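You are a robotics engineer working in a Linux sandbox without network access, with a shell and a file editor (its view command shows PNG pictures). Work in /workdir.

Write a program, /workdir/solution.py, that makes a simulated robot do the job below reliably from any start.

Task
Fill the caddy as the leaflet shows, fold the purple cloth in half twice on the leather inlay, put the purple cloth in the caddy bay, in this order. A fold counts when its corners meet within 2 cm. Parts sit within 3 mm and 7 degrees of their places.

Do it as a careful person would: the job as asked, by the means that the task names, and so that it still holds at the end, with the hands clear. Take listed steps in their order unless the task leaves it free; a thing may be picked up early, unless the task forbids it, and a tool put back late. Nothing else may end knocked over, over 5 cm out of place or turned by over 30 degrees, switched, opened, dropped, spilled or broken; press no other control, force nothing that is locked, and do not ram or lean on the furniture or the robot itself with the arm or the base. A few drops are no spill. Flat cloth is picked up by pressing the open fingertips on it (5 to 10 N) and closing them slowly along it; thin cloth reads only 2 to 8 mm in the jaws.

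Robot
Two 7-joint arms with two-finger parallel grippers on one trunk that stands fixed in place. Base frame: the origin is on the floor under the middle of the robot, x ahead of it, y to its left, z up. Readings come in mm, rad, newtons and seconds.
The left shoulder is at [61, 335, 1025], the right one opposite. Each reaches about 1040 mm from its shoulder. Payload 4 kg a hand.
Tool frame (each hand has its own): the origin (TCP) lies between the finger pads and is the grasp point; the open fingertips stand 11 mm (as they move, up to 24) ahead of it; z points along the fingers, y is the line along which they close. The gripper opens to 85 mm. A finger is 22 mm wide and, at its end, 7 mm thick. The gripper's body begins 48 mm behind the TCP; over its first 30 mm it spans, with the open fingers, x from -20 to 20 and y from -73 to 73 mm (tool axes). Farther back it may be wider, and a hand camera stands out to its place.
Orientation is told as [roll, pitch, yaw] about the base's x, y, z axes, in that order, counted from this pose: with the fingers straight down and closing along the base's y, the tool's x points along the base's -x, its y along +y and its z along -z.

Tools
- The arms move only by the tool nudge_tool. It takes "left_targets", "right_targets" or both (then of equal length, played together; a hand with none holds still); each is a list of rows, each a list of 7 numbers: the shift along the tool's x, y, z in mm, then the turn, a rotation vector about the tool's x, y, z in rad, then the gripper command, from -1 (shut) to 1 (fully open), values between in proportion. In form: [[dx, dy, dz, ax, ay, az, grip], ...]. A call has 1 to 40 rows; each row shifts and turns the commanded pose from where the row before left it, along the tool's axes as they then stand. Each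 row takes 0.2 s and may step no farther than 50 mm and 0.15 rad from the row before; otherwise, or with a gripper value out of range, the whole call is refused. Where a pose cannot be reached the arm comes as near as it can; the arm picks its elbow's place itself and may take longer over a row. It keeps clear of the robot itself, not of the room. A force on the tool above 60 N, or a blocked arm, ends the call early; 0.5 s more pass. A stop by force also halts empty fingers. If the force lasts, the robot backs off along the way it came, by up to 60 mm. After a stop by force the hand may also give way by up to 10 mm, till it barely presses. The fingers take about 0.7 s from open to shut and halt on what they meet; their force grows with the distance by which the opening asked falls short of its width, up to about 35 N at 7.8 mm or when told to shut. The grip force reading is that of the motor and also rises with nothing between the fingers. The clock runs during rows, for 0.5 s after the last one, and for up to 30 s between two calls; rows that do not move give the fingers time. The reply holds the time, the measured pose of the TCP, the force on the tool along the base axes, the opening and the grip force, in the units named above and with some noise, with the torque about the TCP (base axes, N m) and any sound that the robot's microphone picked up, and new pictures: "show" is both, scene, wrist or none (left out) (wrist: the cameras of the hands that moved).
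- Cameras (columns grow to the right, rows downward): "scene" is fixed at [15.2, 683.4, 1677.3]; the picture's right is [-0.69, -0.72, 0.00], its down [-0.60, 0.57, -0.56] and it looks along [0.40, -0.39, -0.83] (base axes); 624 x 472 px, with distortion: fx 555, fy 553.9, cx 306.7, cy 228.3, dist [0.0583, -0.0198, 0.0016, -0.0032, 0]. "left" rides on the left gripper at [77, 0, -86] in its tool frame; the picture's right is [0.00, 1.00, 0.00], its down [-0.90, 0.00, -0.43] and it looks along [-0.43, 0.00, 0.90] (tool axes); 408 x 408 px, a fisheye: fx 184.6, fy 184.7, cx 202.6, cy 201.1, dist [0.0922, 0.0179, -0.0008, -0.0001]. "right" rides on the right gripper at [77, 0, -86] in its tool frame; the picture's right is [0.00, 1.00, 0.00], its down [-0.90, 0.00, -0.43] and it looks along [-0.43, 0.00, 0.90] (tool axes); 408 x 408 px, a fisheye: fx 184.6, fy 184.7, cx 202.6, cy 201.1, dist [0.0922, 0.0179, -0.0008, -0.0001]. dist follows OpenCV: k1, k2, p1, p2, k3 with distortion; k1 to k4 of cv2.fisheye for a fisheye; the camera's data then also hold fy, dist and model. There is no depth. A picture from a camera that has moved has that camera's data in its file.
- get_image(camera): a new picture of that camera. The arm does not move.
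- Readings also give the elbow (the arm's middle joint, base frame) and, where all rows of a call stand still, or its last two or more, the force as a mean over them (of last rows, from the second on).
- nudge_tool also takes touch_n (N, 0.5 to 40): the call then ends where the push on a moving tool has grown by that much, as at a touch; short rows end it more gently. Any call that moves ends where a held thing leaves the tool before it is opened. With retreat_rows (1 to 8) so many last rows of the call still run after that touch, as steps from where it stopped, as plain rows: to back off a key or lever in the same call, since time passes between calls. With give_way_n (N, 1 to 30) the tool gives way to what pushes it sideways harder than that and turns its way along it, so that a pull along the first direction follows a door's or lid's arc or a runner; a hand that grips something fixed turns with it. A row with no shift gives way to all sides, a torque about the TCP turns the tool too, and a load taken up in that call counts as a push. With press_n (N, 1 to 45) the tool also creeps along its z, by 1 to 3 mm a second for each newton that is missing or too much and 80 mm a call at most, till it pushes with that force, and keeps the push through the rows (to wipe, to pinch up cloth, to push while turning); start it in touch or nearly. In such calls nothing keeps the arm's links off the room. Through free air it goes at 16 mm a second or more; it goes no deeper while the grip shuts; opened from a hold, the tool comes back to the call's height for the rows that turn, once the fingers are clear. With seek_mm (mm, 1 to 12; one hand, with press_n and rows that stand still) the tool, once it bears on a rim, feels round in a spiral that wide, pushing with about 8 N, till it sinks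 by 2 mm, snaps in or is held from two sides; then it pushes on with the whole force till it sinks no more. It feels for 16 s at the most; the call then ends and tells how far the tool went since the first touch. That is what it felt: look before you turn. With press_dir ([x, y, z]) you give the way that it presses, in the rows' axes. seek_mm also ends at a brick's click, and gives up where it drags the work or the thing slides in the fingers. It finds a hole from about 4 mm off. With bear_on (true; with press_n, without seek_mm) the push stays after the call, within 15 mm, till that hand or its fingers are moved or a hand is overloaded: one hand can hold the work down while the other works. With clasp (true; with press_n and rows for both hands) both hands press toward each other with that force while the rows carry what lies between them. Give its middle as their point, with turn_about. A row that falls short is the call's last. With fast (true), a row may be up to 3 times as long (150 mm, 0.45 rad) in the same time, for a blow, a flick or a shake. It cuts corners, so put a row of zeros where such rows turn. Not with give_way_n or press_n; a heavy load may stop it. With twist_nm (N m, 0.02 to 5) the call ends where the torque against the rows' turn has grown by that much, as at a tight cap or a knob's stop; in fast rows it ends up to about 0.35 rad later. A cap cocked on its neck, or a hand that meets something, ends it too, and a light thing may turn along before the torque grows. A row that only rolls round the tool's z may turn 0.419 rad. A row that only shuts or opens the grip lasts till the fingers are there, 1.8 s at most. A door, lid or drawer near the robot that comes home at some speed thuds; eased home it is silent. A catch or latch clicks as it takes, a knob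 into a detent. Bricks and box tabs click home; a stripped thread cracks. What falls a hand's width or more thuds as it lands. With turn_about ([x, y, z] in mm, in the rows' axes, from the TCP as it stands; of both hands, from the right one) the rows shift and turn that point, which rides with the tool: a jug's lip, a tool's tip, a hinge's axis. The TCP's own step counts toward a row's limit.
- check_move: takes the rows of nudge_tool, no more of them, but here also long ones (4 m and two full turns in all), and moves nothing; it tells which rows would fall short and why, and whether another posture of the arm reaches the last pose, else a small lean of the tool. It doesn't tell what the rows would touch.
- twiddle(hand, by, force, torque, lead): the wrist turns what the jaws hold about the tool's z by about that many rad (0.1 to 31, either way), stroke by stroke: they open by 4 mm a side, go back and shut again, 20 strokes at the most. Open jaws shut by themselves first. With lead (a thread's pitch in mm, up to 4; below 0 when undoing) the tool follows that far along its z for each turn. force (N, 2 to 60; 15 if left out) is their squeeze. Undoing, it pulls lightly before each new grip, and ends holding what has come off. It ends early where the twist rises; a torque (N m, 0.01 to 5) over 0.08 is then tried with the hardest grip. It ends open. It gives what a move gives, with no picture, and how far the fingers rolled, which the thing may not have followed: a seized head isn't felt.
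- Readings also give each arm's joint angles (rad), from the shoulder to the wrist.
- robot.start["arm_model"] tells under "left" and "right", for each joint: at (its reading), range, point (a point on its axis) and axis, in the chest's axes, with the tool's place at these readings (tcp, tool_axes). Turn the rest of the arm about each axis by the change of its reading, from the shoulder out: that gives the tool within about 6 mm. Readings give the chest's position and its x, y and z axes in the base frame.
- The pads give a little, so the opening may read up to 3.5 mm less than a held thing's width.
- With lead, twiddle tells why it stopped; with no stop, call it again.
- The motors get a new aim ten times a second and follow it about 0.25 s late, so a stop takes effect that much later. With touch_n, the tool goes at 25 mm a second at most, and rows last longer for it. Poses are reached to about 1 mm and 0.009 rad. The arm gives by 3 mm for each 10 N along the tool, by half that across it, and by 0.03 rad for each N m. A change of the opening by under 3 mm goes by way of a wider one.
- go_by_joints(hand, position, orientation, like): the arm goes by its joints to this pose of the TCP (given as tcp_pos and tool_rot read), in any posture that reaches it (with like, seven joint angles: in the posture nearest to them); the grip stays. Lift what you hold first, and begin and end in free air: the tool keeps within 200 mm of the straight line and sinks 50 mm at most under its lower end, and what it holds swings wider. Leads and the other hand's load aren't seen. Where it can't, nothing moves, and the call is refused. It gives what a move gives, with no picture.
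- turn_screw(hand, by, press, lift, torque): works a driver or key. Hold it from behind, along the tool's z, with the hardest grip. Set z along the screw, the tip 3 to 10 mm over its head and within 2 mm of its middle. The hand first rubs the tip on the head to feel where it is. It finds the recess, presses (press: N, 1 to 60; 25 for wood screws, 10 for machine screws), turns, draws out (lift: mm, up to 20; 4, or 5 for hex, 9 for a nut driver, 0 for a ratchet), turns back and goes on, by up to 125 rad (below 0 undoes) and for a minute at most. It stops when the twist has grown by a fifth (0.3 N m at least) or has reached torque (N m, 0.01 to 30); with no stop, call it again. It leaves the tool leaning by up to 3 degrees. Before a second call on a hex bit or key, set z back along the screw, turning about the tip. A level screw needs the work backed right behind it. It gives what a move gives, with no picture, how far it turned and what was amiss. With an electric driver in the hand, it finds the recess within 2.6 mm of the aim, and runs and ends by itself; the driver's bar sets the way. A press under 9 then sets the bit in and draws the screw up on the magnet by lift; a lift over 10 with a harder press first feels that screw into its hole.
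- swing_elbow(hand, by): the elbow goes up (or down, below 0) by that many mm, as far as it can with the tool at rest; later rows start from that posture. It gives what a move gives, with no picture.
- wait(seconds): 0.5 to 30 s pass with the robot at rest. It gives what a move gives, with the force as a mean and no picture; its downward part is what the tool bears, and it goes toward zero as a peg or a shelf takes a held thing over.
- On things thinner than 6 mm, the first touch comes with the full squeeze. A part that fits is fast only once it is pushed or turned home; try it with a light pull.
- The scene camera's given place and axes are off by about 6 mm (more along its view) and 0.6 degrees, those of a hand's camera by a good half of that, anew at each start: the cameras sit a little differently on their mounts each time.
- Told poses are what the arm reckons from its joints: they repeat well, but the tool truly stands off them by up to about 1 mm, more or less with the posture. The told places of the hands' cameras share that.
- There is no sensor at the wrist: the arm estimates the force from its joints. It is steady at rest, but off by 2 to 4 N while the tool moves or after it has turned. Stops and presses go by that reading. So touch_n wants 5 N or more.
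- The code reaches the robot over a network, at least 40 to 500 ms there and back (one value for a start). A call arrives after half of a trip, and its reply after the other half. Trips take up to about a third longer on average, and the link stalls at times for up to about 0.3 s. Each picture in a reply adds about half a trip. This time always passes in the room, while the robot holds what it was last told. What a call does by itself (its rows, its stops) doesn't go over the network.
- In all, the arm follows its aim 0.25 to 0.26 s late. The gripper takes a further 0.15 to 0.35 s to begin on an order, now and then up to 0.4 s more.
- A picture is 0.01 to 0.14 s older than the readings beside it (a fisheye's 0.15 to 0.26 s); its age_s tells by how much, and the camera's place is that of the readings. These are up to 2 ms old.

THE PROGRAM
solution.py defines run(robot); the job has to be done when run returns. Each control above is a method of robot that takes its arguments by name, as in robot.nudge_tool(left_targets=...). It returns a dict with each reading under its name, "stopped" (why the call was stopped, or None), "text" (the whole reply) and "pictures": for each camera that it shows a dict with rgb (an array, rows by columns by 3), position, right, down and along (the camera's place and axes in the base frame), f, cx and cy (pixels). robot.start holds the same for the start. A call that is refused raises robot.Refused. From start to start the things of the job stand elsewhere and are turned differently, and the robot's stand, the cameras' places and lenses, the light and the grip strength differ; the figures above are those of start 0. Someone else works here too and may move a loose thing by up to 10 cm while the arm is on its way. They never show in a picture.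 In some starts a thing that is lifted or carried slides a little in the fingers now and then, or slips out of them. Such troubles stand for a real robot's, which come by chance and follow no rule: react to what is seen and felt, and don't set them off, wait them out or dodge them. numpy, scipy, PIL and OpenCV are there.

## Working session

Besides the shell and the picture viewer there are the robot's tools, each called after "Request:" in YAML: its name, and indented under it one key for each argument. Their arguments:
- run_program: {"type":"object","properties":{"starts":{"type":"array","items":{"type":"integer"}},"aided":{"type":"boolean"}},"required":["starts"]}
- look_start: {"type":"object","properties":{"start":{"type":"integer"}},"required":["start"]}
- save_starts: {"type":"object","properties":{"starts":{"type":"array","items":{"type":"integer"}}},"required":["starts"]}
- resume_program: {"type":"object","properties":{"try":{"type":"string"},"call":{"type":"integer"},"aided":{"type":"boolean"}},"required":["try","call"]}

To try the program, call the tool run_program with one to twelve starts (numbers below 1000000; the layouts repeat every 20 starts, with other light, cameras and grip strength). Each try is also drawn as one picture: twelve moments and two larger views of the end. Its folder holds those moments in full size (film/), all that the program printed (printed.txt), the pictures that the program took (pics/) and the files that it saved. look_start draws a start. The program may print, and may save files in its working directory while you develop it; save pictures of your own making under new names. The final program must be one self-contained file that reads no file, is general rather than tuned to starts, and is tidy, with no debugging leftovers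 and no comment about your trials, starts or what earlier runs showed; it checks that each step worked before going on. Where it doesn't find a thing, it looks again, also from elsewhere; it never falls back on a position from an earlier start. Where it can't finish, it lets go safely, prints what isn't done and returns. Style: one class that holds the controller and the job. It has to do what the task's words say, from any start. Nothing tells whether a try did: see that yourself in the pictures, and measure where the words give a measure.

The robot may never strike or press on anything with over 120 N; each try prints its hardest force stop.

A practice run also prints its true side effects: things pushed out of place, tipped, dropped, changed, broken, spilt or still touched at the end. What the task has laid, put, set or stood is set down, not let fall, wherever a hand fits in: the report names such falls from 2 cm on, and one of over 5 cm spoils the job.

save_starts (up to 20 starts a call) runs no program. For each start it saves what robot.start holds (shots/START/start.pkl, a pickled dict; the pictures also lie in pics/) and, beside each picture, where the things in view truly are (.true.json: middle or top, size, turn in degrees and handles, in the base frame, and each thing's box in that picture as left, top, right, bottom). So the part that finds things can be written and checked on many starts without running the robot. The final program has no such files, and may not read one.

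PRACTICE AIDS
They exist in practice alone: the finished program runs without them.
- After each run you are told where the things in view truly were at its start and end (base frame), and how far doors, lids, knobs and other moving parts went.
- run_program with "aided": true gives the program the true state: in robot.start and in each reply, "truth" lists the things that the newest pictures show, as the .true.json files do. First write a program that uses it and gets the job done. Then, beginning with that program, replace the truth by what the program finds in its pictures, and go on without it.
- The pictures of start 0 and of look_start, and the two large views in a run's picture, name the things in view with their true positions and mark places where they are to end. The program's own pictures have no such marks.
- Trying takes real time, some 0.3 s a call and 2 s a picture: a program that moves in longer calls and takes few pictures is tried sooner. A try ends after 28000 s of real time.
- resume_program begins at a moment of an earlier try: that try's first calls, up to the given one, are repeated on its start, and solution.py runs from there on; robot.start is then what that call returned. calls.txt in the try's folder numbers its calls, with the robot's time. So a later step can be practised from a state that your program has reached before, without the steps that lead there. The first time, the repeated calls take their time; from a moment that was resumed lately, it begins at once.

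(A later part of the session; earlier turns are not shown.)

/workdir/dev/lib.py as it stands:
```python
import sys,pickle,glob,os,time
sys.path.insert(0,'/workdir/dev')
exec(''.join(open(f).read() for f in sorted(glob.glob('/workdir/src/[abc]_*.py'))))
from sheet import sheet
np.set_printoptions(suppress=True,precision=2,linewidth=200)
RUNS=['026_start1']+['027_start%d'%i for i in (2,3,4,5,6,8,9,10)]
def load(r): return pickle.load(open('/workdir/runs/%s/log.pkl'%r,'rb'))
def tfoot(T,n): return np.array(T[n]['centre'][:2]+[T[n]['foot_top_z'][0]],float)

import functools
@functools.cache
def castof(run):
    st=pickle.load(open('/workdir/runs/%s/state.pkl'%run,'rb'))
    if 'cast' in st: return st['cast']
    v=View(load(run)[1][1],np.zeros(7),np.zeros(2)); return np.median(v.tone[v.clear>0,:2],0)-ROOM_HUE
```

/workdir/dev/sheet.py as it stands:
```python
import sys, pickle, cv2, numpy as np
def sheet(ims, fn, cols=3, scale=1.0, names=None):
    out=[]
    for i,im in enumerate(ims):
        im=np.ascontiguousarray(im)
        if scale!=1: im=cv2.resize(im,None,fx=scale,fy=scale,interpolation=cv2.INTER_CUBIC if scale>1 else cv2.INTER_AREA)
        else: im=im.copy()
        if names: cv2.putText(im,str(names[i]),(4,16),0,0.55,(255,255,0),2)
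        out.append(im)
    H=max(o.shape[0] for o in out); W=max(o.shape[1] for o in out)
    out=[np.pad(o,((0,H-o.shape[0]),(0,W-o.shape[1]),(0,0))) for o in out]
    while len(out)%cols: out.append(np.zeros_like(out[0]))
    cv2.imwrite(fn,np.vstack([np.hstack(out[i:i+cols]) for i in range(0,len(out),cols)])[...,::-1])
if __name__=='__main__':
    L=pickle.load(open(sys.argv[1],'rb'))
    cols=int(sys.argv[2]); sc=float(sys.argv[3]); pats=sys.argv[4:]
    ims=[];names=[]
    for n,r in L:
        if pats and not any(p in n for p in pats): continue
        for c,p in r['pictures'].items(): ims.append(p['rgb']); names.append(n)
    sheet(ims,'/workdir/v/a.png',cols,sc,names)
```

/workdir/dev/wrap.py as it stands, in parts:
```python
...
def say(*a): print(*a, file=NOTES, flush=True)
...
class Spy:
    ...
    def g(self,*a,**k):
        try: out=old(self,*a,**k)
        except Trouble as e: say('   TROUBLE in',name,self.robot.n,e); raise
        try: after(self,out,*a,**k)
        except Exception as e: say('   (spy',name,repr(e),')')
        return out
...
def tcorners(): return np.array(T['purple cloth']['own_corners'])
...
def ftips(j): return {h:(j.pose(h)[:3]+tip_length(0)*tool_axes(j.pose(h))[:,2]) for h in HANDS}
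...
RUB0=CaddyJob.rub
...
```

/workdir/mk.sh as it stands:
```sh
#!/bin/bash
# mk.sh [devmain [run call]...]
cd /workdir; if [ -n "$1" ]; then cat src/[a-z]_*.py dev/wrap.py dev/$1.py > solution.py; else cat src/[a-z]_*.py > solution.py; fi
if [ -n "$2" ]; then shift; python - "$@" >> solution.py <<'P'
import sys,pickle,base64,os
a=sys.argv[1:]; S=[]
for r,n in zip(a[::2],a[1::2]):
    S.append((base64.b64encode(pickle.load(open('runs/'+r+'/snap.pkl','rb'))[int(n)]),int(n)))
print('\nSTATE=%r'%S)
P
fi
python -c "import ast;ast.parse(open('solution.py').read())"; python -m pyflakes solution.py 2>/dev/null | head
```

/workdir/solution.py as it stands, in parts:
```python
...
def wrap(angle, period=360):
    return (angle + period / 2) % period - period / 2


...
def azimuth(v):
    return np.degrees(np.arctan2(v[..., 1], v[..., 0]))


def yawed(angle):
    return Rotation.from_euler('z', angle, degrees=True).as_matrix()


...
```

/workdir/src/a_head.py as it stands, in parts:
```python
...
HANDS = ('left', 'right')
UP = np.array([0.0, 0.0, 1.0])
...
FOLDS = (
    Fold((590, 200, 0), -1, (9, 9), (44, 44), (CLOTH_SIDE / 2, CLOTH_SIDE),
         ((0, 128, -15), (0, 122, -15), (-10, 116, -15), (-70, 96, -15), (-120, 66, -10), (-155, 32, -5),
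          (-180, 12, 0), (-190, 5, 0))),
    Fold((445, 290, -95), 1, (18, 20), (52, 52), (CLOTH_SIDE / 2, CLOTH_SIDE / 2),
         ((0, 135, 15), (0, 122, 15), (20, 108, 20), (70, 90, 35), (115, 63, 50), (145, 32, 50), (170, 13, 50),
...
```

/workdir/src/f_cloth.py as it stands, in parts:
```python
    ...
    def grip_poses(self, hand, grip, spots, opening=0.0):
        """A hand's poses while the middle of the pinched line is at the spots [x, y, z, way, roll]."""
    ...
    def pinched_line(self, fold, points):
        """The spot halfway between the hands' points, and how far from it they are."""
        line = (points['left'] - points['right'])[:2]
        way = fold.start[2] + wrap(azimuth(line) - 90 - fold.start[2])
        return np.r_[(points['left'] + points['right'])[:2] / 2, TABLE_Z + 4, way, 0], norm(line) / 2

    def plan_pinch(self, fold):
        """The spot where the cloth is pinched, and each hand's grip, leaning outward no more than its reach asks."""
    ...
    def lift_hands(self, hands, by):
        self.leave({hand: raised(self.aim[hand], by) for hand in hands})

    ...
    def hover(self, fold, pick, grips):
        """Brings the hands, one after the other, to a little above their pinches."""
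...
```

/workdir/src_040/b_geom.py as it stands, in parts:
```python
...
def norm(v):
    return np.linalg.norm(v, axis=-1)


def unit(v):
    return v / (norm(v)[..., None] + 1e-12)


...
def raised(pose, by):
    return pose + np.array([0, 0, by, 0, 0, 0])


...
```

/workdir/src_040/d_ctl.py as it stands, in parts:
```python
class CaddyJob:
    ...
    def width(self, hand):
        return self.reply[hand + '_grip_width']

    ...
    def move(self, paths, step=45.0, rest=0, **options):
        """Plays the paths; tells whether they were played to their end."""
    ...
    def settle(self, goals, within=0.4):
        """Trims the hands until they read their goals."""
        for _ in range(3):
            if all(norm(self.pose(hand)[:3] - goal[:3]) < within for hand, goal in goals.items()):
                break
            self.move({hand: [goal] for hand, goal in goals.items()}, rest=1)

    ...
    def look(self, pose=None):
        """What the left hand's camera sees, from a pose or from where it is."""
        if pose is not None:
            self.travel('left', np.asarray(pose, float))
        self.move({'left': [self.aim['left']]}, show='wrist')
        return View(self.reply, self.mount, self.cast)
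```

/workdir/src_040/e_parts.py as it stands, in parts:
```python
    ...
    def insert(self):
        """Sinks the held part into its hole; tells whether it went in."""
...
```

Request:
resume_program:
  try: "046_start203"
  call: 176
  aided: true

```text
start 203: the program ran to its end; ended at 385 s after 23 calls; force stops 0; side effects: none; picture: runs/047_start203/film.png
truly, at the start (base frame, mm): silver dip jar middle [530.0, -230.0, 765.0], turned -24.0 degrees; polish bottle middle [646.0, 100.0, 780.0], turned -132.0 degrees; rinse bottle middle [759.0, 2.0, 777.0], turned 112.0 degrees; rouge stick middle [450.0, -200.0, 769.0], turned 121.0 degrees; swab tube middle [333.0, 19.0, 772.0], turned 111.0 degrees; wax stick middle [527.0, -58.0, 774.0], turned 104.0 degrees; dusting brush middle [646.0, -16.0, 780.0], turned -81.0 degrees; purple cloth middle [522.0, 228.0, 740.0], its own corners [[394.0, 359.0, 741.0], [389.0, 110.0, 741.0], [642.0, 103.0, 740.0], [646.0, 352.0, 742.0]], 100% lying open; leather inlay top [520.0, 230.0, 740.0], turned -90.0 degrees; caddy bay top [459.0, 520.0, 745.0], turned -90.0 degrees; grey goods tray middle [515.0, -45.0, 745.0], turned -90.0 degrees; caddy middle [515.0, 520.0, 754.0], turned -90.0 degrees
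truly, at the end (base frame, mm): silver dip jar middle [638.0, 580.0, 770.0], turned -25.0 degrees; polish bottle middle [641.0, 518.0, 785.0], turned 163.0 degrees; rinse bottle middle [641.0, 458.0, 782.0], turned 56.0 degrees; rouge stick middle [580.0, 587.0, 774.0], turned 141.0 degrees; swab tube middle [581.0, 538.0, 777.0], turned 72.0 degrees; wax stick middle [581.0, 493.0, 775.0], turned 131.0 degrees; dusting brush middle [581.0, 450.0, 781.0], turned -8.0 degrees; purple cloth middle [448.0, 198.0, 742.0], its own corners [[509.0, 324.0, 741.0], [498.0, 74.0, 741.0], [511.0, 77.0, 741.0], [504.0, 325.0, 743.0]], 52% lying open; leather inlay top [520.0, 230.0, 740.0], turned -90.0 degrees; caddy bay top [459.0, 520.0, 745.0], turned -90.0 degrees; grey goods tray middle [515.0, -45.0, 745.0], turned -90.0 degrees; caddy middle [515.0, 520.0, 754.0], turned -90.0 degrees
```

```bash
cd /workdir; cut -c1-160 runs/047_start203/notes.txt; python dev/sheet.py runs/047_start203/log.pkl 4 1 pk
```

```text
  lay 182 [590. 200.   0.] lean [10, 10] half 117
  rub 188 w [2.0, 2.0]
  pk pinch 189 w 2.0 2.0 along [-107 -105  111  105] across [244  -6  -8 241] z [1 1 1 2]
  pk hang 191 w 2.0 2.0 along [10 -2 17 12] across [243  -6  -7 241] z [14 17 16 22]
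  pk mid 193 w 2.0 2.0 along [69 61 69 62] across [240  -9  -8 241] z [1 1 2 3]
  pk end 195 w 2.0 2.0 along [109  97 110 104] across [237 -13 -10 238] z [1 1 1 3]
  pk open 197 w 24.2 24.2 along [109  97 110 104] across [237 -13 -10 238] z [1 1 1 3]
  pk up 199 w 24.2 24.2 along [108  98 111 103] across [238 -13  -9 239] z [1 1 1 3]
end 199 385.1 elbow 300.0 180
```

View /workdir/v/a.png

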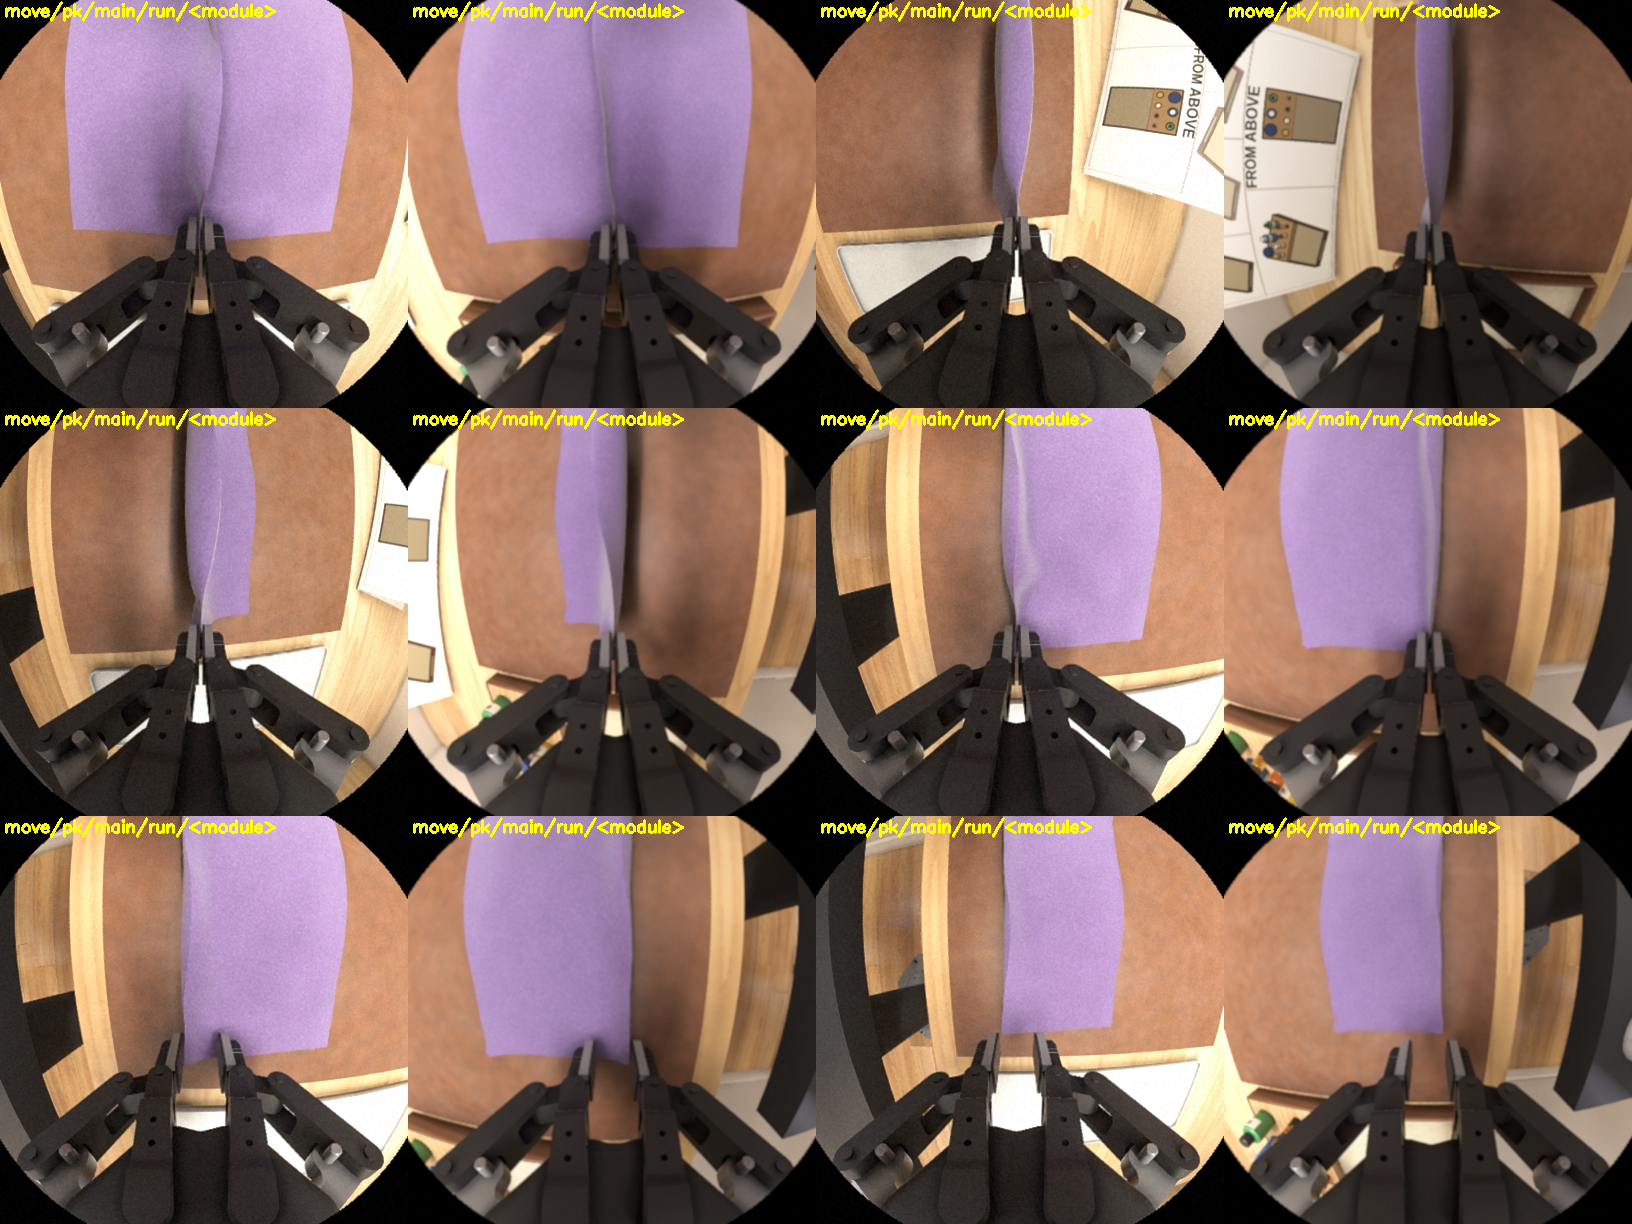

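```bash
cd /workdir; cat > dev/m11.py <<'E'
def main(j):
    fold=FOLDS[0]
    pick,grips=j.plan_pinch(fold); j.hover(fold,pick,grips); j.look()
    for inset,shift,W,force in ((15,0,44,9),(15,3,44,9),(15,-3,44,9),(15,6,44,9),(21,0,44,9),(21,3,44,9),(21,-3,44,9),(15,0,54,9),(15,0,34,9),(15,0,44,6),(15,0,44,14),(9,0,44,9)):
        C=tcorners(); L,R=(C[0]+C[3])/2,(C[1]+C[2])/2; u=unit((L-R)*[1,1,0]); e=np.cross(u,UP)
        pts={'left':L-u*(inset+4)+e*shift,'right':R+u*(inset-4)+e*shift}
        pick,half=j.pinched_line(fold,pts); grips={h:g._replace(across=np.sign(g.across)*half) for h,g in grips.items()}
        goals={h:j.grip_poses(h,grips[h],pick,W)[0] for h in HANDS}
        j.move({h:[np.r_[raised(g,20),W]] for h,g in goals.items()},rest=2)
        j.move({h:[g] for h,g in goals.items()},step=15,rest=1); j.settle(goals)
        RUB0(j,dict.fromkeys(HANDS,0),force); j.look(); t=ftips(j); K=tcorners()
        dl=(K[[0,3]]-t['left'])@e; dr=(K[[1,2]]-t['right'])@e
        say(inset,shift,W,force,'w',j.width('left'),j.width('right'),'len %.0f %.0f'%(norm(C[0]-C[3]),norm(C[1]-C[2])),'far-near L %.0f R %.0f'%(dl.sum(),dr.sum()),'moved',((K-C)@e).round().astype(int),'tips',np.array([(t[h]-pts[h])@e for h in HANDS]))
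        RUB0(j,dict.fromkeys(HANDS,W+10),4); j.lift_hands(HANDS,25); j.look()
E
./mk.sh m11 046_start203 176
```

```text
(no output)
```

Request:
resume_program:
  try: "046_start203"
  call: 176
  aided: true

```text
start 203: the program ran to its end; ended at 637 s after 120 calls; force stops 0; side effects: none; picture: runs/048_start203/film.png
truly, at the start (base frame, mm): silver dip jar middle [530.0, -230.0, 765.0], turned -24.0 degrees; polish bottle middle [646.0, 100.0, 780.0], turned -132.0 degrees; rinse bottle middle [759.0, 2.0, 777.0], turned 112.0 degrees; rouge stick middle [450.0, -200.0, 769.0], turned 121.0 degrees; swab tube middle [333.0, 19.0, 772.0], turned 111.0 degrees; wax stick middle [527.0, -58.0, 774.0], turned 104.0 degrees; dusting brush middle [646.0, -16.0, 780.0], turned -81.0 degrees; purple cloth middle [522.0, 228.0, 740.0], its own corners [[394.0, 359.0, 741.0], [389.0, 110.0, 741.0], [642.0, 103.0, 740.0], [646.0, 352.0, 742.0]], 100% lying open; leather inlay top [520.0, 230.0, 740.0], turned -90.0 degrees; caddy bay top [459.0, 520.0, 745.0], turned -90.0 degrees; grey goods tray middle [515.0, -45.0, 745.0], turned -90.0 degrees; caddy middle [515.0, 520.0, 754.0], turned -90.0 degrees
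truly, at the end (base frame, mm): silver dip jar middle [638.0, 580.0, 770.0], turned -25.0 degrees; polish bottle middle [641.0, 518.0, 785.0], turned 163.0 degrees; rinse bottle middle [641.0, 458.0, 782.0], turned 56.0 degrees; rouge stick middle [580.0, 587.0, 774.0], turned 141.0 degrees; swab tube middle [581.0, 538.0, 777.0], turned 72.0 degrees; purple cloth middle [501.0, 231.0, 742.0], its own corners [[407.0, 373.0, 741.0], [376.0, 126.0, 741.0], [593.0, 97.0, 741.0], [617.0, 345.0, 742.0]], 89% lying open; leather inlay top [520.0, 230.0, 740.0], turned -90.0 degrees; caddy bay top [459.0, 520.0, 745.0], turned -90.0 degrees; grey goods tray middle [515.0, -45.0, 745.0], turned -90.0 degrees; caddy middle [515.0, 520.0, 754.0], turned -90.0 degrees; silver care set leaflet middle [869.0, 289.0, 873.0], turned -104.0 degrees
```

```bash
cd /workdir; grep -v "held thing" runs/048_start203/notes.txt | cut -c1-160
```

```text
15 0 44 9 w 2.3 3.1 len 252 253 far-near L 1 R -10 moved [ 24  27 -34 -20] tips [1.4 1.5]
15 3 44 9 w 3.1 2.3 len 246 238 far-near L 1 R -15 moved [ 24  19 -24 -15] tips [0.9 2. ]
15 -3 44 9 w 2.3 2.7 len 242 243 far-near L 8 R -7 moved [ 23  14 -24 -17] tips [2.1 1.3]
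15 6 44 9 w 2.0 2.0 len 248 218 far-near L -14 R 6 moved [ 24  11  10 -22] tips [2.  1.2]
21 0 44 9 w 2.0 4.3 len 241 236 far-near L 8 R 6 moved [ 29  17  -9 -17] tips [1.8 0.8]
21 3 44 9 w 3.5 2.0 len 245 231 far-near L -5 R -1 moved [ 21  15  -7 -17] tips [1.2 1.5]
21 -3 44 9 w 2.7 2.3 len 247 231 far-near L -3 R 7 moved [ 14  10  -6 -20] tips [1.  1.5]
15 0 54 9 w 2.3 2.0 len 244 244 far-near L -5 R 12 moved [ 30  40 -27 -30] tips [2.5 0.5]
15 0 34 9 w 2.0 2.0 len 221 232 far-near L 6 R -8 moved [ 16  11 -15  -7] tips [1.5 2.3]
15 0 44 6 w 2.0 2.0 len 239 222 far-near L 17 R -10 moved [ 30   9 -19 -13] tips [0.3 0.1]
15 0 44 14 w 3.1 2.3 len 245 238 far-near L 17 R -15 moved [ 38  19 -24 -15] tips [3. 5.]
9 0 44 9 w 2.3 2.3 len 238 237 far-near L 3 R -3 moved [ 17  13 -12 -12] tips [0.8 2.3]
end 296 637.3 elbow 300.0 177
```

```bash
cd /workdir; python - <<'P'
import pickle,sys,cv2,numpy as np
sys.path.insert(0,'dev')
from sheet import sheet
def get(run,n,c):
    for t,r in pickle.load(open('runs/%s/log.pkl'%run,'rb')):
        if r['n']==n: return r['pictures'][c]['rgb']
ims=[get('043_start153',194,'right')[190:390,104:304],get('043_start153',197,'left')[130:330,104:304],get('046_start206',218,'left')[20:220,100:300],get('046_start203',222,'left')[10:210,100:300],get('046_start203',200,'left')[30:230,70:270],get('046_start206',195,'left')[30:230,70:270]]
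ims=[np.clip(i*(200/np.percentile(i,98)),0,255).astype(np.uint8) for i in ims]
sheet(ims,'v/a.png',3,2.6)
P
```

```text
(no output)
```

View /workdir/v/a.png

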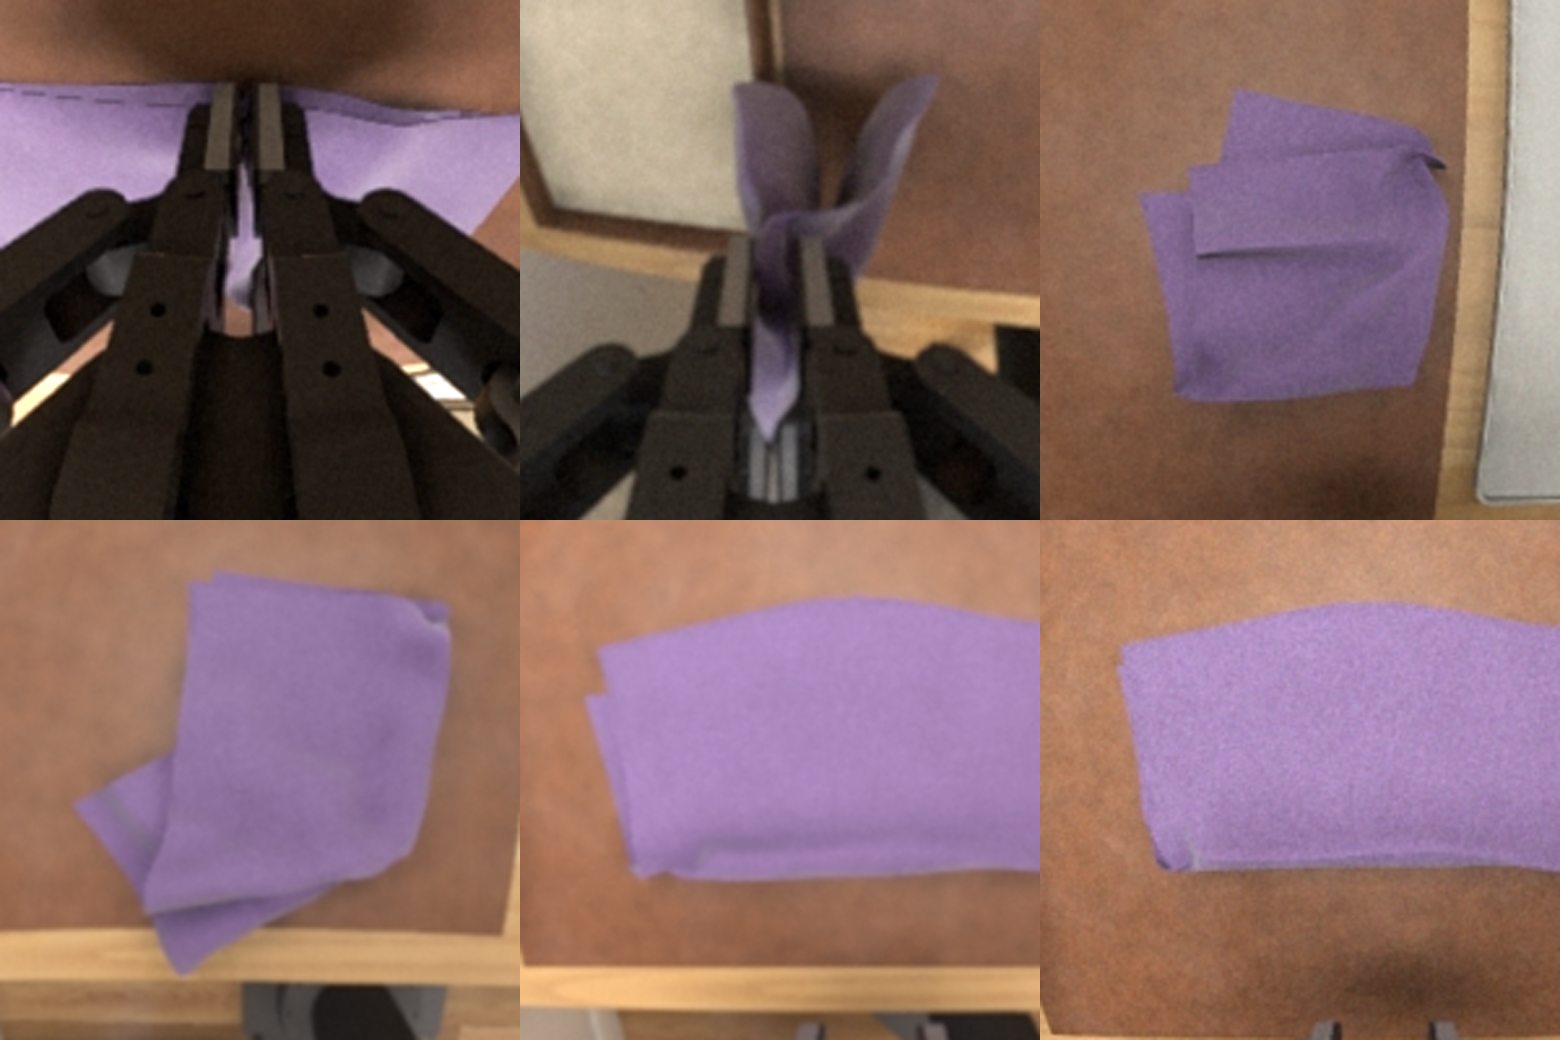

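```bash
cd /workdir; for n in 004 005 006 007 008 009 010 011 012 013 014 015; do d=runs/${n}_start0; echo "== $n $(ls $d | tr '\n' ' ' | cut -c1-80)"; tail -3 $d/printed.txt | cut -c1-210; done; for f in dev/e[5-9].py dev/e1[0-4].py; do echo "--- $f"; sed -n 2,6p $f | cut -c1-170; done
```

```text
== 004 calls.txt film film.png log.pkl notes.txt pics printed.txt solution.py 
== 005 calls.txt film film.png log.pkl notes.txt pics printed.txt solution.py 
== 006 calls.txt film film.png log.pkl notes.txt pics printed.txt solution.py 
== 007 calls.txt film film.png log.pkl notes.txt pics printed.txt solution.py 
== 008 calls.txt film film.png log.pkl notes.txt pics printed.txt solution.py 
== 009 calls.txt film film.png log.pkl notes.txt pics printed.txt solution.py 
== 010 calls.txt film film.png log.pkl notes.txt pics printed.txt solution.py 
== 011 calls.txt film film.png log.pkl notes.txt pics printed.txt solution.py 
== 012 calls.txt film film.png log.pkl notes.txt pics printed.txt solution.py 
== 013 calls.txt film film.png log.pkl notes.txt pics printed.txt solution.py 
== 014 calls.txt film film.png log.pkl notes.txt pics printed.txt solution.py 
== 015 calls.txt film film.png log.pkl notes.txt pics printed.txt solution.py 
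--- dev/e5.py
    c = Ctl(robot)
    C = np.array([[379, 362], [370, 113], [622, 102], [630, 351]], float)
    src = {'left': C[3], 'right': C[2]}; dst = {'left': C[0], 'right': C[1]}
    u = unit(C[0] + C[1] - C[2] - C[3]); e = unit(C[3] - C[2]); out = {'left': e, 'right': -e}
    W = 24; IN_U = 17; IN_E = 11
--- dev/e6.py
    c = Ctl(robot)
    C = np.array([[379, 362], [370, 113], [622, 102], [630, 351]], float)
    u = unit(C[0] + C[1] - C[2] - C[3]); e = unit(C[3] - C[2]); out = {'left': e, 'right': -e}; m = C.mean(0)
    W = 44; IN_E = 25
    R = {'left': frame(e, 0), 'right': frame(-e, 0)}
--- dev/e7.py
    c = Ctl(robot)
    C = np.array([[379, 362], [370, 113], [622, 102], [630, 351]], float)
    u = unit(C[0] + C[1] - C[2] - C[3]); e = unit(C[3] - C[2]); out = {'left': e, 'right': -e}; m = C.mean(0)
    W = 44; IN_E = 25
    R = {'left': frame(e, 0), 'right': frame(-e, 0)}
--- dev/e8.py
    c = Ctl(robot)
    C = np.array([[379, 362], [370, 113], [622, 102], [630, 351]], float)
    u = unit(C[0] + C[1] - C[2] - C[3]); e = unit(C[3] - C[2]); out = {'left': e, 'right': -e}; m = C.mean(0)
    W = 44; IN_E = 10
    R = {'left': frame(e, 0), 'right': frame(-e, 0)}
--- dev/e9.py
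    c = Ctl(robot); h = 'left'
    def trial(tag, s, inset, W, n, rows=12, along=True, tilt=0):
        C = np.array(c.T['purple cloth']['own_corners'])[:, :2]
        e = unit(C[0] + C[3] - C[1] - C[2]); u = np.array([e[1], -e[0]]); m = (C[2] + C[3]) / 2 + u * inset + e * s
        R = frame(-u if along else e, tilt)
--- dev/e10.py
    c = Ctl(robot); W = 44
    C = np.array(c.T['purple cloth']['own_corners'])[:, :2]
    e = unit(C[0] + C[3] - C[1] - C[2]); u = np.array([e[1], -e[0]]); m = (C[0] + C[1]) / 2
    LEAN = 12
    R = {'left': frame(u, -LEAN), 'right': frame(-u, -LEAN)}
--- dev/e11.py
    c = Ctl(robot); W = 50
    c.img('left', 'start')
    P = np.array([476, 262.]); B = np.array([458, 570.])
    R = frame([1, -0.01], 0)
    c.move('left', [(at(v3(P, 800), R, W), R, G(W)), (at(v3(P, 750), R, W), R)], still=3, show='both'); c.st('over')
--- dev/e12.py
    c = Ctl(robot); W = 50
    P = np.array([430, 245.]); B = np.array([458, 570.]); Q = B + P - [476, 265]
    R = frame([1, -0.01], 0)
    c.move('left', [(at(v3(P, 800), R, W), R, G(W)), (at(v3(P, 750), R, W), R)], still=3, show='both'); c.st('over')
    pinch(c, ['left'], W, n=9, rows=12); c.st('pinch')
--- dev/e13.py
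    c = Ctl(robot); W = 56
    K = np.array([419, 205.]); d = unit(np.array([1, 0.95])); B = np.array([458, 570.])
    A = K + d * 42          # inner face of the anchoring finger
    R0_ = frame([d[1], -d[0]], 0)
    R = turn([d[1], -d[0], 0], 4) @ R0_
--- dev/e14.py
    c = Ctl(robot)
    for k, (P, W, n, cam) in enumerate([((470, 266), 80, 9, (1, 0)), ((440, 266), 80, 9, (1, 0)), ((472, 240), 80, 9, (0.3, -1)), ((470, 266), 60, 18, (1, 0)), ((470, 266
        P = np.array(P, float); R = frame(cam if k != 2 else (0, -1), 0)
        c.move('left', [(at(v3(P, 800), R, W), R, G(W)), (at(v3(P, 748), R, W), R)], still=3)
        pinch(c, ['left'], W, n=n, rows=int(W / 3.7)); c.st('pinch%d' % k)
```

```bash
cd /workdir; cat dev/e5.py | cut -c1-230; for n in 005 006 007 008 009; do d=runs/${n}_start0; echo "== $n"; cut -c1-200 $d/notes.txt | head -16; done
```

```text
def run(robot):
    c = Ctl(robot)
    C = np.array([[379, 362], [370, 113], [622, 102], [630, 351]], float)
    src = {'left': C[3], 'right': C[2]}; dst = {'left': C[0], 'right': C[1]}
    u = unit(C[0] + C[1] - C[2] - C[3]); e = unit(C[3] - C[2]); out = {'left': e, 'right': -e}
    W = 24; IN_U = 17; IN_E = 11
    R = {'left': frame(e, 0), 'right': frame(-e, -15)}
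    P = {h: src[h] + u * IN_U - out[h] * IN_E for h in H2}
    c.play({'left': [([600, 400, 900], R['left'])], 'right': [([500, -100, 950], R['right'])]})
    c.play({h: [(at(v3(P[h], 800), R[h], W), R[h], G(W)), (at(v3(P[h], 744), R[h], W), R[h])] for h in H2}, show='wrist'); c.st('over', H2)
    pinch(c, H2, W); c.st('pinch', H2)
    L = 125 - 10
    def arc(h, t):
        m = (src[h] + dst[h]) / 2 - out[h] * IN_E
        Rt = turn(np.cross([0, 0, 1], v3(u)), 35 * np.clip((t - 60) / 90, 0, 1)) @ R[h]
        a = L if t < 90 else 125 - 8
        return at(v3(m - u * a * np.cos(np.radians(t)), 743 + 0.85 * L * np.sin(np.radians(t))), Rt), Rt
    for part in ([12], [30, 60, 90], [120, 140], [160, 178]):
        c.play({h: [arc(h, t) for t in part] for h in H2}, step=20, show='wrist'); c.st('arc%d' % part[-1], H2)
    c.play({h: [(c.cmd[h][0] + [0, 0, 5], None, G(16))] for h in H2}, still=3, show='wrist'); c.st('open', H2)
    c.play({h: [(c.cmd[h][0] - c.cmd[h][1][:, 2] * 40, None)] for h in H2}, step=15, show='wrist'); c.st('back', H2)
    c.play({'left': [([400, 330, 900], None), ([420, 240, 930], tool(-179, 10), 1)], 'right': [([380, 50, 900], None), ([380, -150, 950], tool(90))]}, show='both'); c.st('end', H2)
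    c.dump()
== 005
err [ 0.8 -0.2 -0.3] [ 4.  -1.9  7.1]
err [ 0.9  0.3 -0.4] [ 4.  -1.9  7.1]
err [1.  0.1 0.1] [0.  0.  7.1]
err [ 0.7 -0.1 -0.1] [ 3.  -0.9  7.1]
err [ 0.2  0.2 -0.5] [2.  0.  8.1]
err [ 1.  -0.5 -0.4] [ 3.  -0.9  7.1]
err [ 1.3 -0.4 -0.5] [ 2.  -1.   7.1]
err [ 1.3 -0.6  0.2] [ 3.  -0.9  7.1]
obs 184.7 [399.5, -151.0, 900.7] F [-3.2, -1.0, 2.5] w 85.2 0.0  
       [[379, 362, 741], [370, 113, 741], [622, 102, 741], [630, 351, 742]] 742.0 1.0 
over 187.1 [498.0, 129.2, 769.4] F [-1.8, 1.1, -0.2] w 36.4 0.1  
       [[379, 362, 741], [370, 113, 741], [622, 102, 741], [630, 351, 742]] 742.0 1.0 
touch 188.7 [498.3, 129.8, 764.1] F [0.4, 0.6, 1.1] w 36.4 0.1 stopped in row 1 (left hand): the force on the tool changed  
pinch 194.1 [499.3, 129.0, 765.1] F [0.0, 1.2, 7.3] w 1.9 34.9  
       [[376, 340, 741], [383, 91, 741], [614, 85, 741], [626, 333, 742]] 756.0 0.97 
lift 195.3 [496.3, 130.8, 785.2] F [0.6, 0.8, 0.4] w 1.9 34.7  
== 006
over 173.9 [613.4, 341.2, 767.7] F [-1.2, 0.3, -0.1] w 24.4 0.0 [604.5, 107.7, 769.7] F [-3.1, -1.5, 3.0] w 24.4 0.0  
       [[379, 362, 741], [370, 113, 741], [622, 102, 741], [630, 351, 742]] 742.0 1.0 
pinch 184.2 [614.4, 341.8, 764.8] F [-3.1, 1.9, 7.6] w 0.0 28.1 [605.0, 109.4, 766.7] F [-4.3, -1.5, 6.9] w 0.8 0.5  
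       [[396, 374, 741], [375, 125, 741], [619, 103, 741], [623, 346, 740]] 744.0 1.0 
arc12 185.7 [615.4, 340.2, 783.3] F [-2.7, 1.3, -0.1] w 0.0 28.5 [609.1, 106.4, 787.8] F [-3.0, -1.3, 2.1] w 0.8 0.0  
       [[396, 374, 741], [374, 125, 741], [622, 103, 741], [641, 341, 741]] 747.0 1.0 
arc90 189.3 [499.0, 346.8, 865.9] F [-1.5, 1.6, -0.4] w 0.0 28.4 [491.7, 112.1, 863.9] F [-3.7, -3.1, 4.0] w 0.8 0.1  
       [[396, 374, 741], [374, 125, 741], [622, 103, 741], [641, 341, 741]] 747.0 1.0 
arc140 192.8 [419.3, 351.0, 841.0] F [-1.2, 1.6, -0.6] w 0.0 27.8 [406.2, 116.3, 837.0] F [-2.5, -1.9, 3.8] w 0.8 0.1  ['left hand out of reach, approached as far as the arm can: row 6 (row 6: joint 4
       [[396, 374, 741], [374, 125, 741], [622, 103, 741], [641, 341, 741]] 747.0 1.0 
arc178 195.3 [418.8, 350.7, 840.1] F [-1.4, 3.5, 0.1] w 0.0 28.1 [395.4, 116.0, 825.2] F [-3.1, -3.5, 4.3] w 0.8 0.0  ['left hand out of reach, approached as far as the arm can: row 1 (row 1: joint 4 
       [[396, 374, 741], [374, 125, 741], [622, 103, 741], [641, 341, 741]] 747.0 1.0 
open 197.2 [418.5, 350.6, 845.4] F [-0.7, 2.8, -0.1] w 16.1 0.0 [394.5, 116.7, 830.3] F [-3.4, -3.1, 3.4] w 15.6 0.0  
       [[396, 374, 741], [374, 125, 741], [622, 103, 741], [641, 341, 741]] 747.0 1.0 
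back 199.0 [400.3, 351.4, 881.4] F [-3.4, 2.9, -0.6] w 16.1 0.1 [374.6, 107.1, 863.3] F [-3.4, -1.9, 2.5] w 15.6 0.0  
       [[396, 374, 741], [374, 125, 741], [622, 103, 741], [641, 341, 741]] 747.0 1.0 
== 007
over 172.2 [504.2, 332.4, 765.4] F [-1.1, 0.6, 1.3] w 44.4 0.0 [496.8, 131.8, 766.2] F [-2.5, -2.6, 3.3] w 44.4 0.0  
       [[379, 362, 741], [370, 113, 741], [622, 102, 741], [630, 351, 742]] 742.0 1.0 
pinch 188.5 [505.0, 332.1, 765.0] F [-2.0, 1.9, 7.4] w 1.9 34.7 [496.7, 132.1, 765.3] F [-3.3, -1.9, 7.3] w 1.9 35.0  
       [[397, 363, 741], [388, 113, 741], [604, 103, 741], [611, 352, 742]] 756.0 0.89 
l1 190.3 [502.9, 331.9, 811.9] F [-2.8, -1.1, 0.2] w 1.9 34.7 [497.1, 131.2, 812.2] F [-2.3, -2.1, 2.5] w 1.6 35.2  
       [[415, 360, 741], [410, 111, 741], [583, 105, 741], [585, 354, 742]] 803.0 0.72 
l2 193.2 [463.2, 333.4, 886.4] F [-2.2, 1.0, 0.0] w 1.9 34.8 [457.1, 133.0, 886.8] F [-1.6, -2.0, 2.0] w 1.6 35.1  
       [[454, 360, 752], [442, 111, 753], [465, 110, 753], [472, 356, 757]] 878.0 0.11 
l3 195.3 [433.9, 335.2, 874.0] F [-1.5, 2.4, 0.3] w 1.9 34.5 [427.5, 134.4, 873.9] F [-1.4, -2.9, 5.1] w 1.6 35.4  
       [[428, 361, 741], [420, 113, 741], [433, 113, 741], [445, 356, 744]] 865.0 0.13 
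d1 197.7 [487.9, 332.5, 821.3] F [-1.8, 0.3, 0.2] w 1.9 34.9 [481.7, 131.9, 820.8] F [-2.6, -3.0, 2.9] w 1.6 34.5  
       [[431, 362, 741], [415, 115, 741], [445, 111, 741], [450, 356, 741]] 811.0 0.33 
d2 200.1 [542.3, 330.1, 767.2] F [-2.3, 0.2, 0.2] w 1.9 35.0 [537.0, 130.1, 771.7] F [-3.7, -2.3, 4.1] w 1.6 34.7  
       [[433, 359, 741], [428, 109, 741], [454, 109, 741], [466, 357, 741]] 765.0 0.49 
open 202.6 [542.2, 329.9, 766.3] F [-2.5, 1.2, 0.2] w 30.0 0.1 [537.2, 130.1, 772.1] F [-3.3, -2.6, 3.4] w 30.0 0.1  
       [[427, 355, 741], [428, 108, 741], [454, 109, 741], [467, 357, 741]] 766.0 0.52 
== 008
over 172.2 [504.8, 332.2, 764.8] F [-0.8, 0.2, 1.3] w 44.4 0.0 [496.6, 132.3, 765.3] F [-2.0, -2.1, 2.4] w 44.4 0.0  
pinch 178.8 [505.0, 332.1, 765.3] F [-1.2, 1.0, 7.6] w 1.9 34.8 [497.4, 132.7, 766.0] F [-3.2, -1.1, 6.5] w 2.4 23.4  
       [[396, 363, 741], [389, 113, 741], [600, 101, 742], [611, 349, 742]] 758.0 0.89 
l2 183.4 [403.0, 337.1, 876.5] F [-3.1, 0.2, 0.2] w 1.9 35.2 [396.7, 135.6, 876.7] F [-3.3, -1.6, 3.5] w 1.9 21.9  
       [[390, 363, 743], [406, 114, 749], [470, 120, 795], [414, 353, 746]] 868.0 0.23 
d1 186.3 [492.5, 333.2, 825.7] F [-2.7, 0.8, -0.2] w 1.9 34.4 [486.9, 131.8, 826.5] F [-3.0, -1.4, 2.5] w 1.9 22.6  
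       [[409, 360, 741], [406, 110, 741], [523, 119, 741], [421, 336, 741]] 818.0 0.4 
d2 189.1 [563.9, 328.7, 770.7] F [-1.5, 1.0, 0.8] w 1.9 35.0 [557.0, 128.9, 770.6] F [-5.0, -2.5, 9.3] w 1.9 22.2  
       [[454, 357, 741], [450, 108, 741], [543, 122, 740], [461, 338, 741]] 762.0 0.47 
open 192.4 [563.6, 328.3, 770.9] F [-1.5, 1.2, 0.1] w 12.0 0.2 [557.4, 129.1, 771.3] F [-3.3, -2.4, 2.8] w 12.0 0.0  
       [[454, 355, 741], [447, 108, 741], [547, 123, 741], [461, 336, 741]] 762.0 0.49 
sweep 195.3 [598.8, 327.8, 777.9] F [-1.7, 2.4, 0.6] w 12.0 0.1 [591.3, 127.4, 773.5] F [-3.0, -3.0, 4.0] w 12.0 0.4  
       [[453, 336, 741], [482, 91, 741], [577, 118, 741], [462, 318, 741]] 762.0 0.52 
back 197.3 [598.4, 327.6, 827.6] F [-1.5, 1.4, -0.6] w 12.0 0.1 [591.5, 127.6, 823.4] F [-2.2, -1.4, 2.6] w 12.0 0.0  
       [[453, 336, 741], [483, 91, 741], [578, 115, 741], [462, 318, 741]] 763.0 0.52 
end 201.5 [439.1, 240.7, 900.3] F [-1.4, 2.1, 0.8] w 85.2 0.1 [380.1, -150.8, 946.3] F [-2.1, -1.7, 2.3] w 12.0 0.1  
== 009
over 172.8 [504.5, 347.3, 764.8] F [-1.4, 0.2, 1.3] w 44.4 0.0 [496.1, 116.0, 764.7] F [-1.9, -2.6, 3.0] w 44.4 0.0  
pinch 178.1 [505.7, 347.2, 765.0] F [-2.3, 1.8, 9.0] w 1.9 23.4 [497.0, 117.6, 765.4] F [-2.7, -3.4, 8.8] w 1.9 24.0  
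       [[398, 363, 741], [390, 113, 741], [604, 103, 741], [610, 352, 742]] 756.0 0.88 
l2 182.8 [403.8, 380.5, 874.9] F [-1.6, 0.8, -0.4] w 1.9 23.5 [396.7, 149.9, 874.2] F [-4.1, -2.5, 3.1] w 1.9 23.9  
       [[401, 392, 741], [398, 143, 741], [406, 142, 741], [407, 389, 745]] 864.0 0.11 
d1 185.5 [495.4, 377.7, 830.6] F [-2.9, 0.8, 0.7] w 1.9 22.7 [487.5, 147.3, 830.6] F [-2.7, -1.8, 2.3] w 1.9 24.1  
       [[425, 391, 742], [417, 142, 741], [426, 139, 741], [435, 388, 741]] 821.0 0.34 
d2 188.2 [565.7, 374.6, 771.6] F [-2.2, 0.9, 0.8] w 1.9 23.4 [557.2, 144.4, 770.8] F [-3.4, -2.8, 3.4] w 1.9 23.7  
       [[456, 390, 742], [447, 140, 742], [454, 138, 741], [463, 386, 741]] 761.0 0.5 
open 190.7 [565.2, 375.0, 770.9] F [-2.0, 1.0, 0.5] w 30.0 0.0 [556.8, 144.5, 771.2] F [-3.3, -3.2, 2.3] w 30.0 0.1  
       [[456, 390, 742], [447, 140, 742], [453, 138, 741], [463, 386, 741]] 754.0 0.54 
sweep 193.0 [605.4, 373.5, 778.4] F [-2.5, 1.0, 0.2] w 30.0 0.0 [597.0, 142.4, 778.1] F [-3.3, -3.7, 3.3] w 30.0 0.0  
       [[456, 390, 742], [447, 140, 742], [453, 138, 741], [463, 386, 741]] 754.0 0.54 
back 194.8 [605.5, 372.9, 828.8] F [-1.6, 2.9, 0.9] w 30.0 0.1 [596.9, 142.4, 827.7] F [-1.8, -2.5, 2.8] w 30.0 0.0  
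       [[456, 390, 742], [447, 140, 742], [453, 138, 741], [463, 386, 741]] 754.0 0.54 
end 199.2 [440.8, 260.5, 900.5] F [-1.4, 2.7, 0.1] w 84.8 0.1 [379.4, -149.8, 951.5] F [-2.9, -1.5, 2.8] w 30.0 0.0  
```

```bash
cd /workdir; cat > dev/t28.py <<'P'
exec(open('/workdir/dev/lib.py').read())
import re
for run in sorted(glob.glob('/workdir/runs/03[4-9]_*')+glob.glob('/workdir/runs/040_*')):
    print('==',run[-12:], re.findall(r'\(0, 1\), \(\d+, \d+\), \(\d+, \d+\)',open(run+'/solution.py').read()))
    for t,r in pickle.load(open(run+'/log.pkl','rb')):
        if 'look_at_cloth' not in t: continue
        C=np.array(r['T']['purple cloth']['own_corners']); K=np.array(r['T']['purple cloth']['corners'])
        if norm(C[0]-C[3])>150: continue
        if norm(C[0]-C[1])>150:
            D=C@yawed(azimuth(C[0]+C[3]-C[1]-C[2])-90); print('  strip',(D[3]-D[0])[:2].round(),(D[2]-D[1])[:2].round())
        else:
            a=azimuth(K[1]-K[0]); a=-95+wrap(a+95,90); D=(C[[0,3,2,1]]-C.mean(0))@yawed(a)
            print('  sq along',D[:,0].round(),'across',D[:,1].round(),'spread %.0f'%max(norm(x-y) for x in C for y in C))
P
python dev/t28.py | uniq; grep -h -o " w [0-9.]* q" runs/046_start20[1236]/notes.txt | tr -d 'wq\n'; grep -h "^  rub" runs/03[5-9]*/notes.txt runs/040*/notes.txt | cut -c1-90 | grep "0, 'right': 0\|, 0)" | sed 's/.*w \[/[/; s/tips.*//' | tr '\n' ' '
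```

```text
== 034_start147 []
  47.5   31.9   37.9   26.8   18.8   22.8   18.4   47.7   32.0   37.1   26.9   18.2   22.7   18.2   47.2   31.6   37.1   26.5   18.7   22.6   18.3   47.5   31.5   37.5   26.8   18.8   22.5   18.5 [2.0, 1.6]  [2.4, 2.8]  [2.4, 3.2]  [2.4, 2.4]  [2.4, 2.8]  [2.4, 2.8]  [3.2, 2.8]  [2.8, 2.8]  [4.0]  [2.5, 4.0]  [10.8, 3.2]  [11.2, 3.6]  [2.9, 3.6]  [10.8]  [13.3]  [2.0, 2.0]  [46.4, 35.2]  [2.3, 3.6]  [11.6]  [2.8, 2.4]  [8.8, 4.0]  [2.4, 2.8]  [11.2]  [4.4]  [2.1, 2.1]  [2.7, 2.3]  [5.2]  Traceback (most recent call last):
  File "/workdir/dev/t28.py", line 5, in <module>
    for t,r in pickle.load(open(run+'/log.pkl','rb')):
                           ~~~~^^^^^^^^^^^^^^^^^^^^^
FileNotFoundError: [Errno 2] No such file or directory: '/workdir/runs/034_start147/log.pkl'
```

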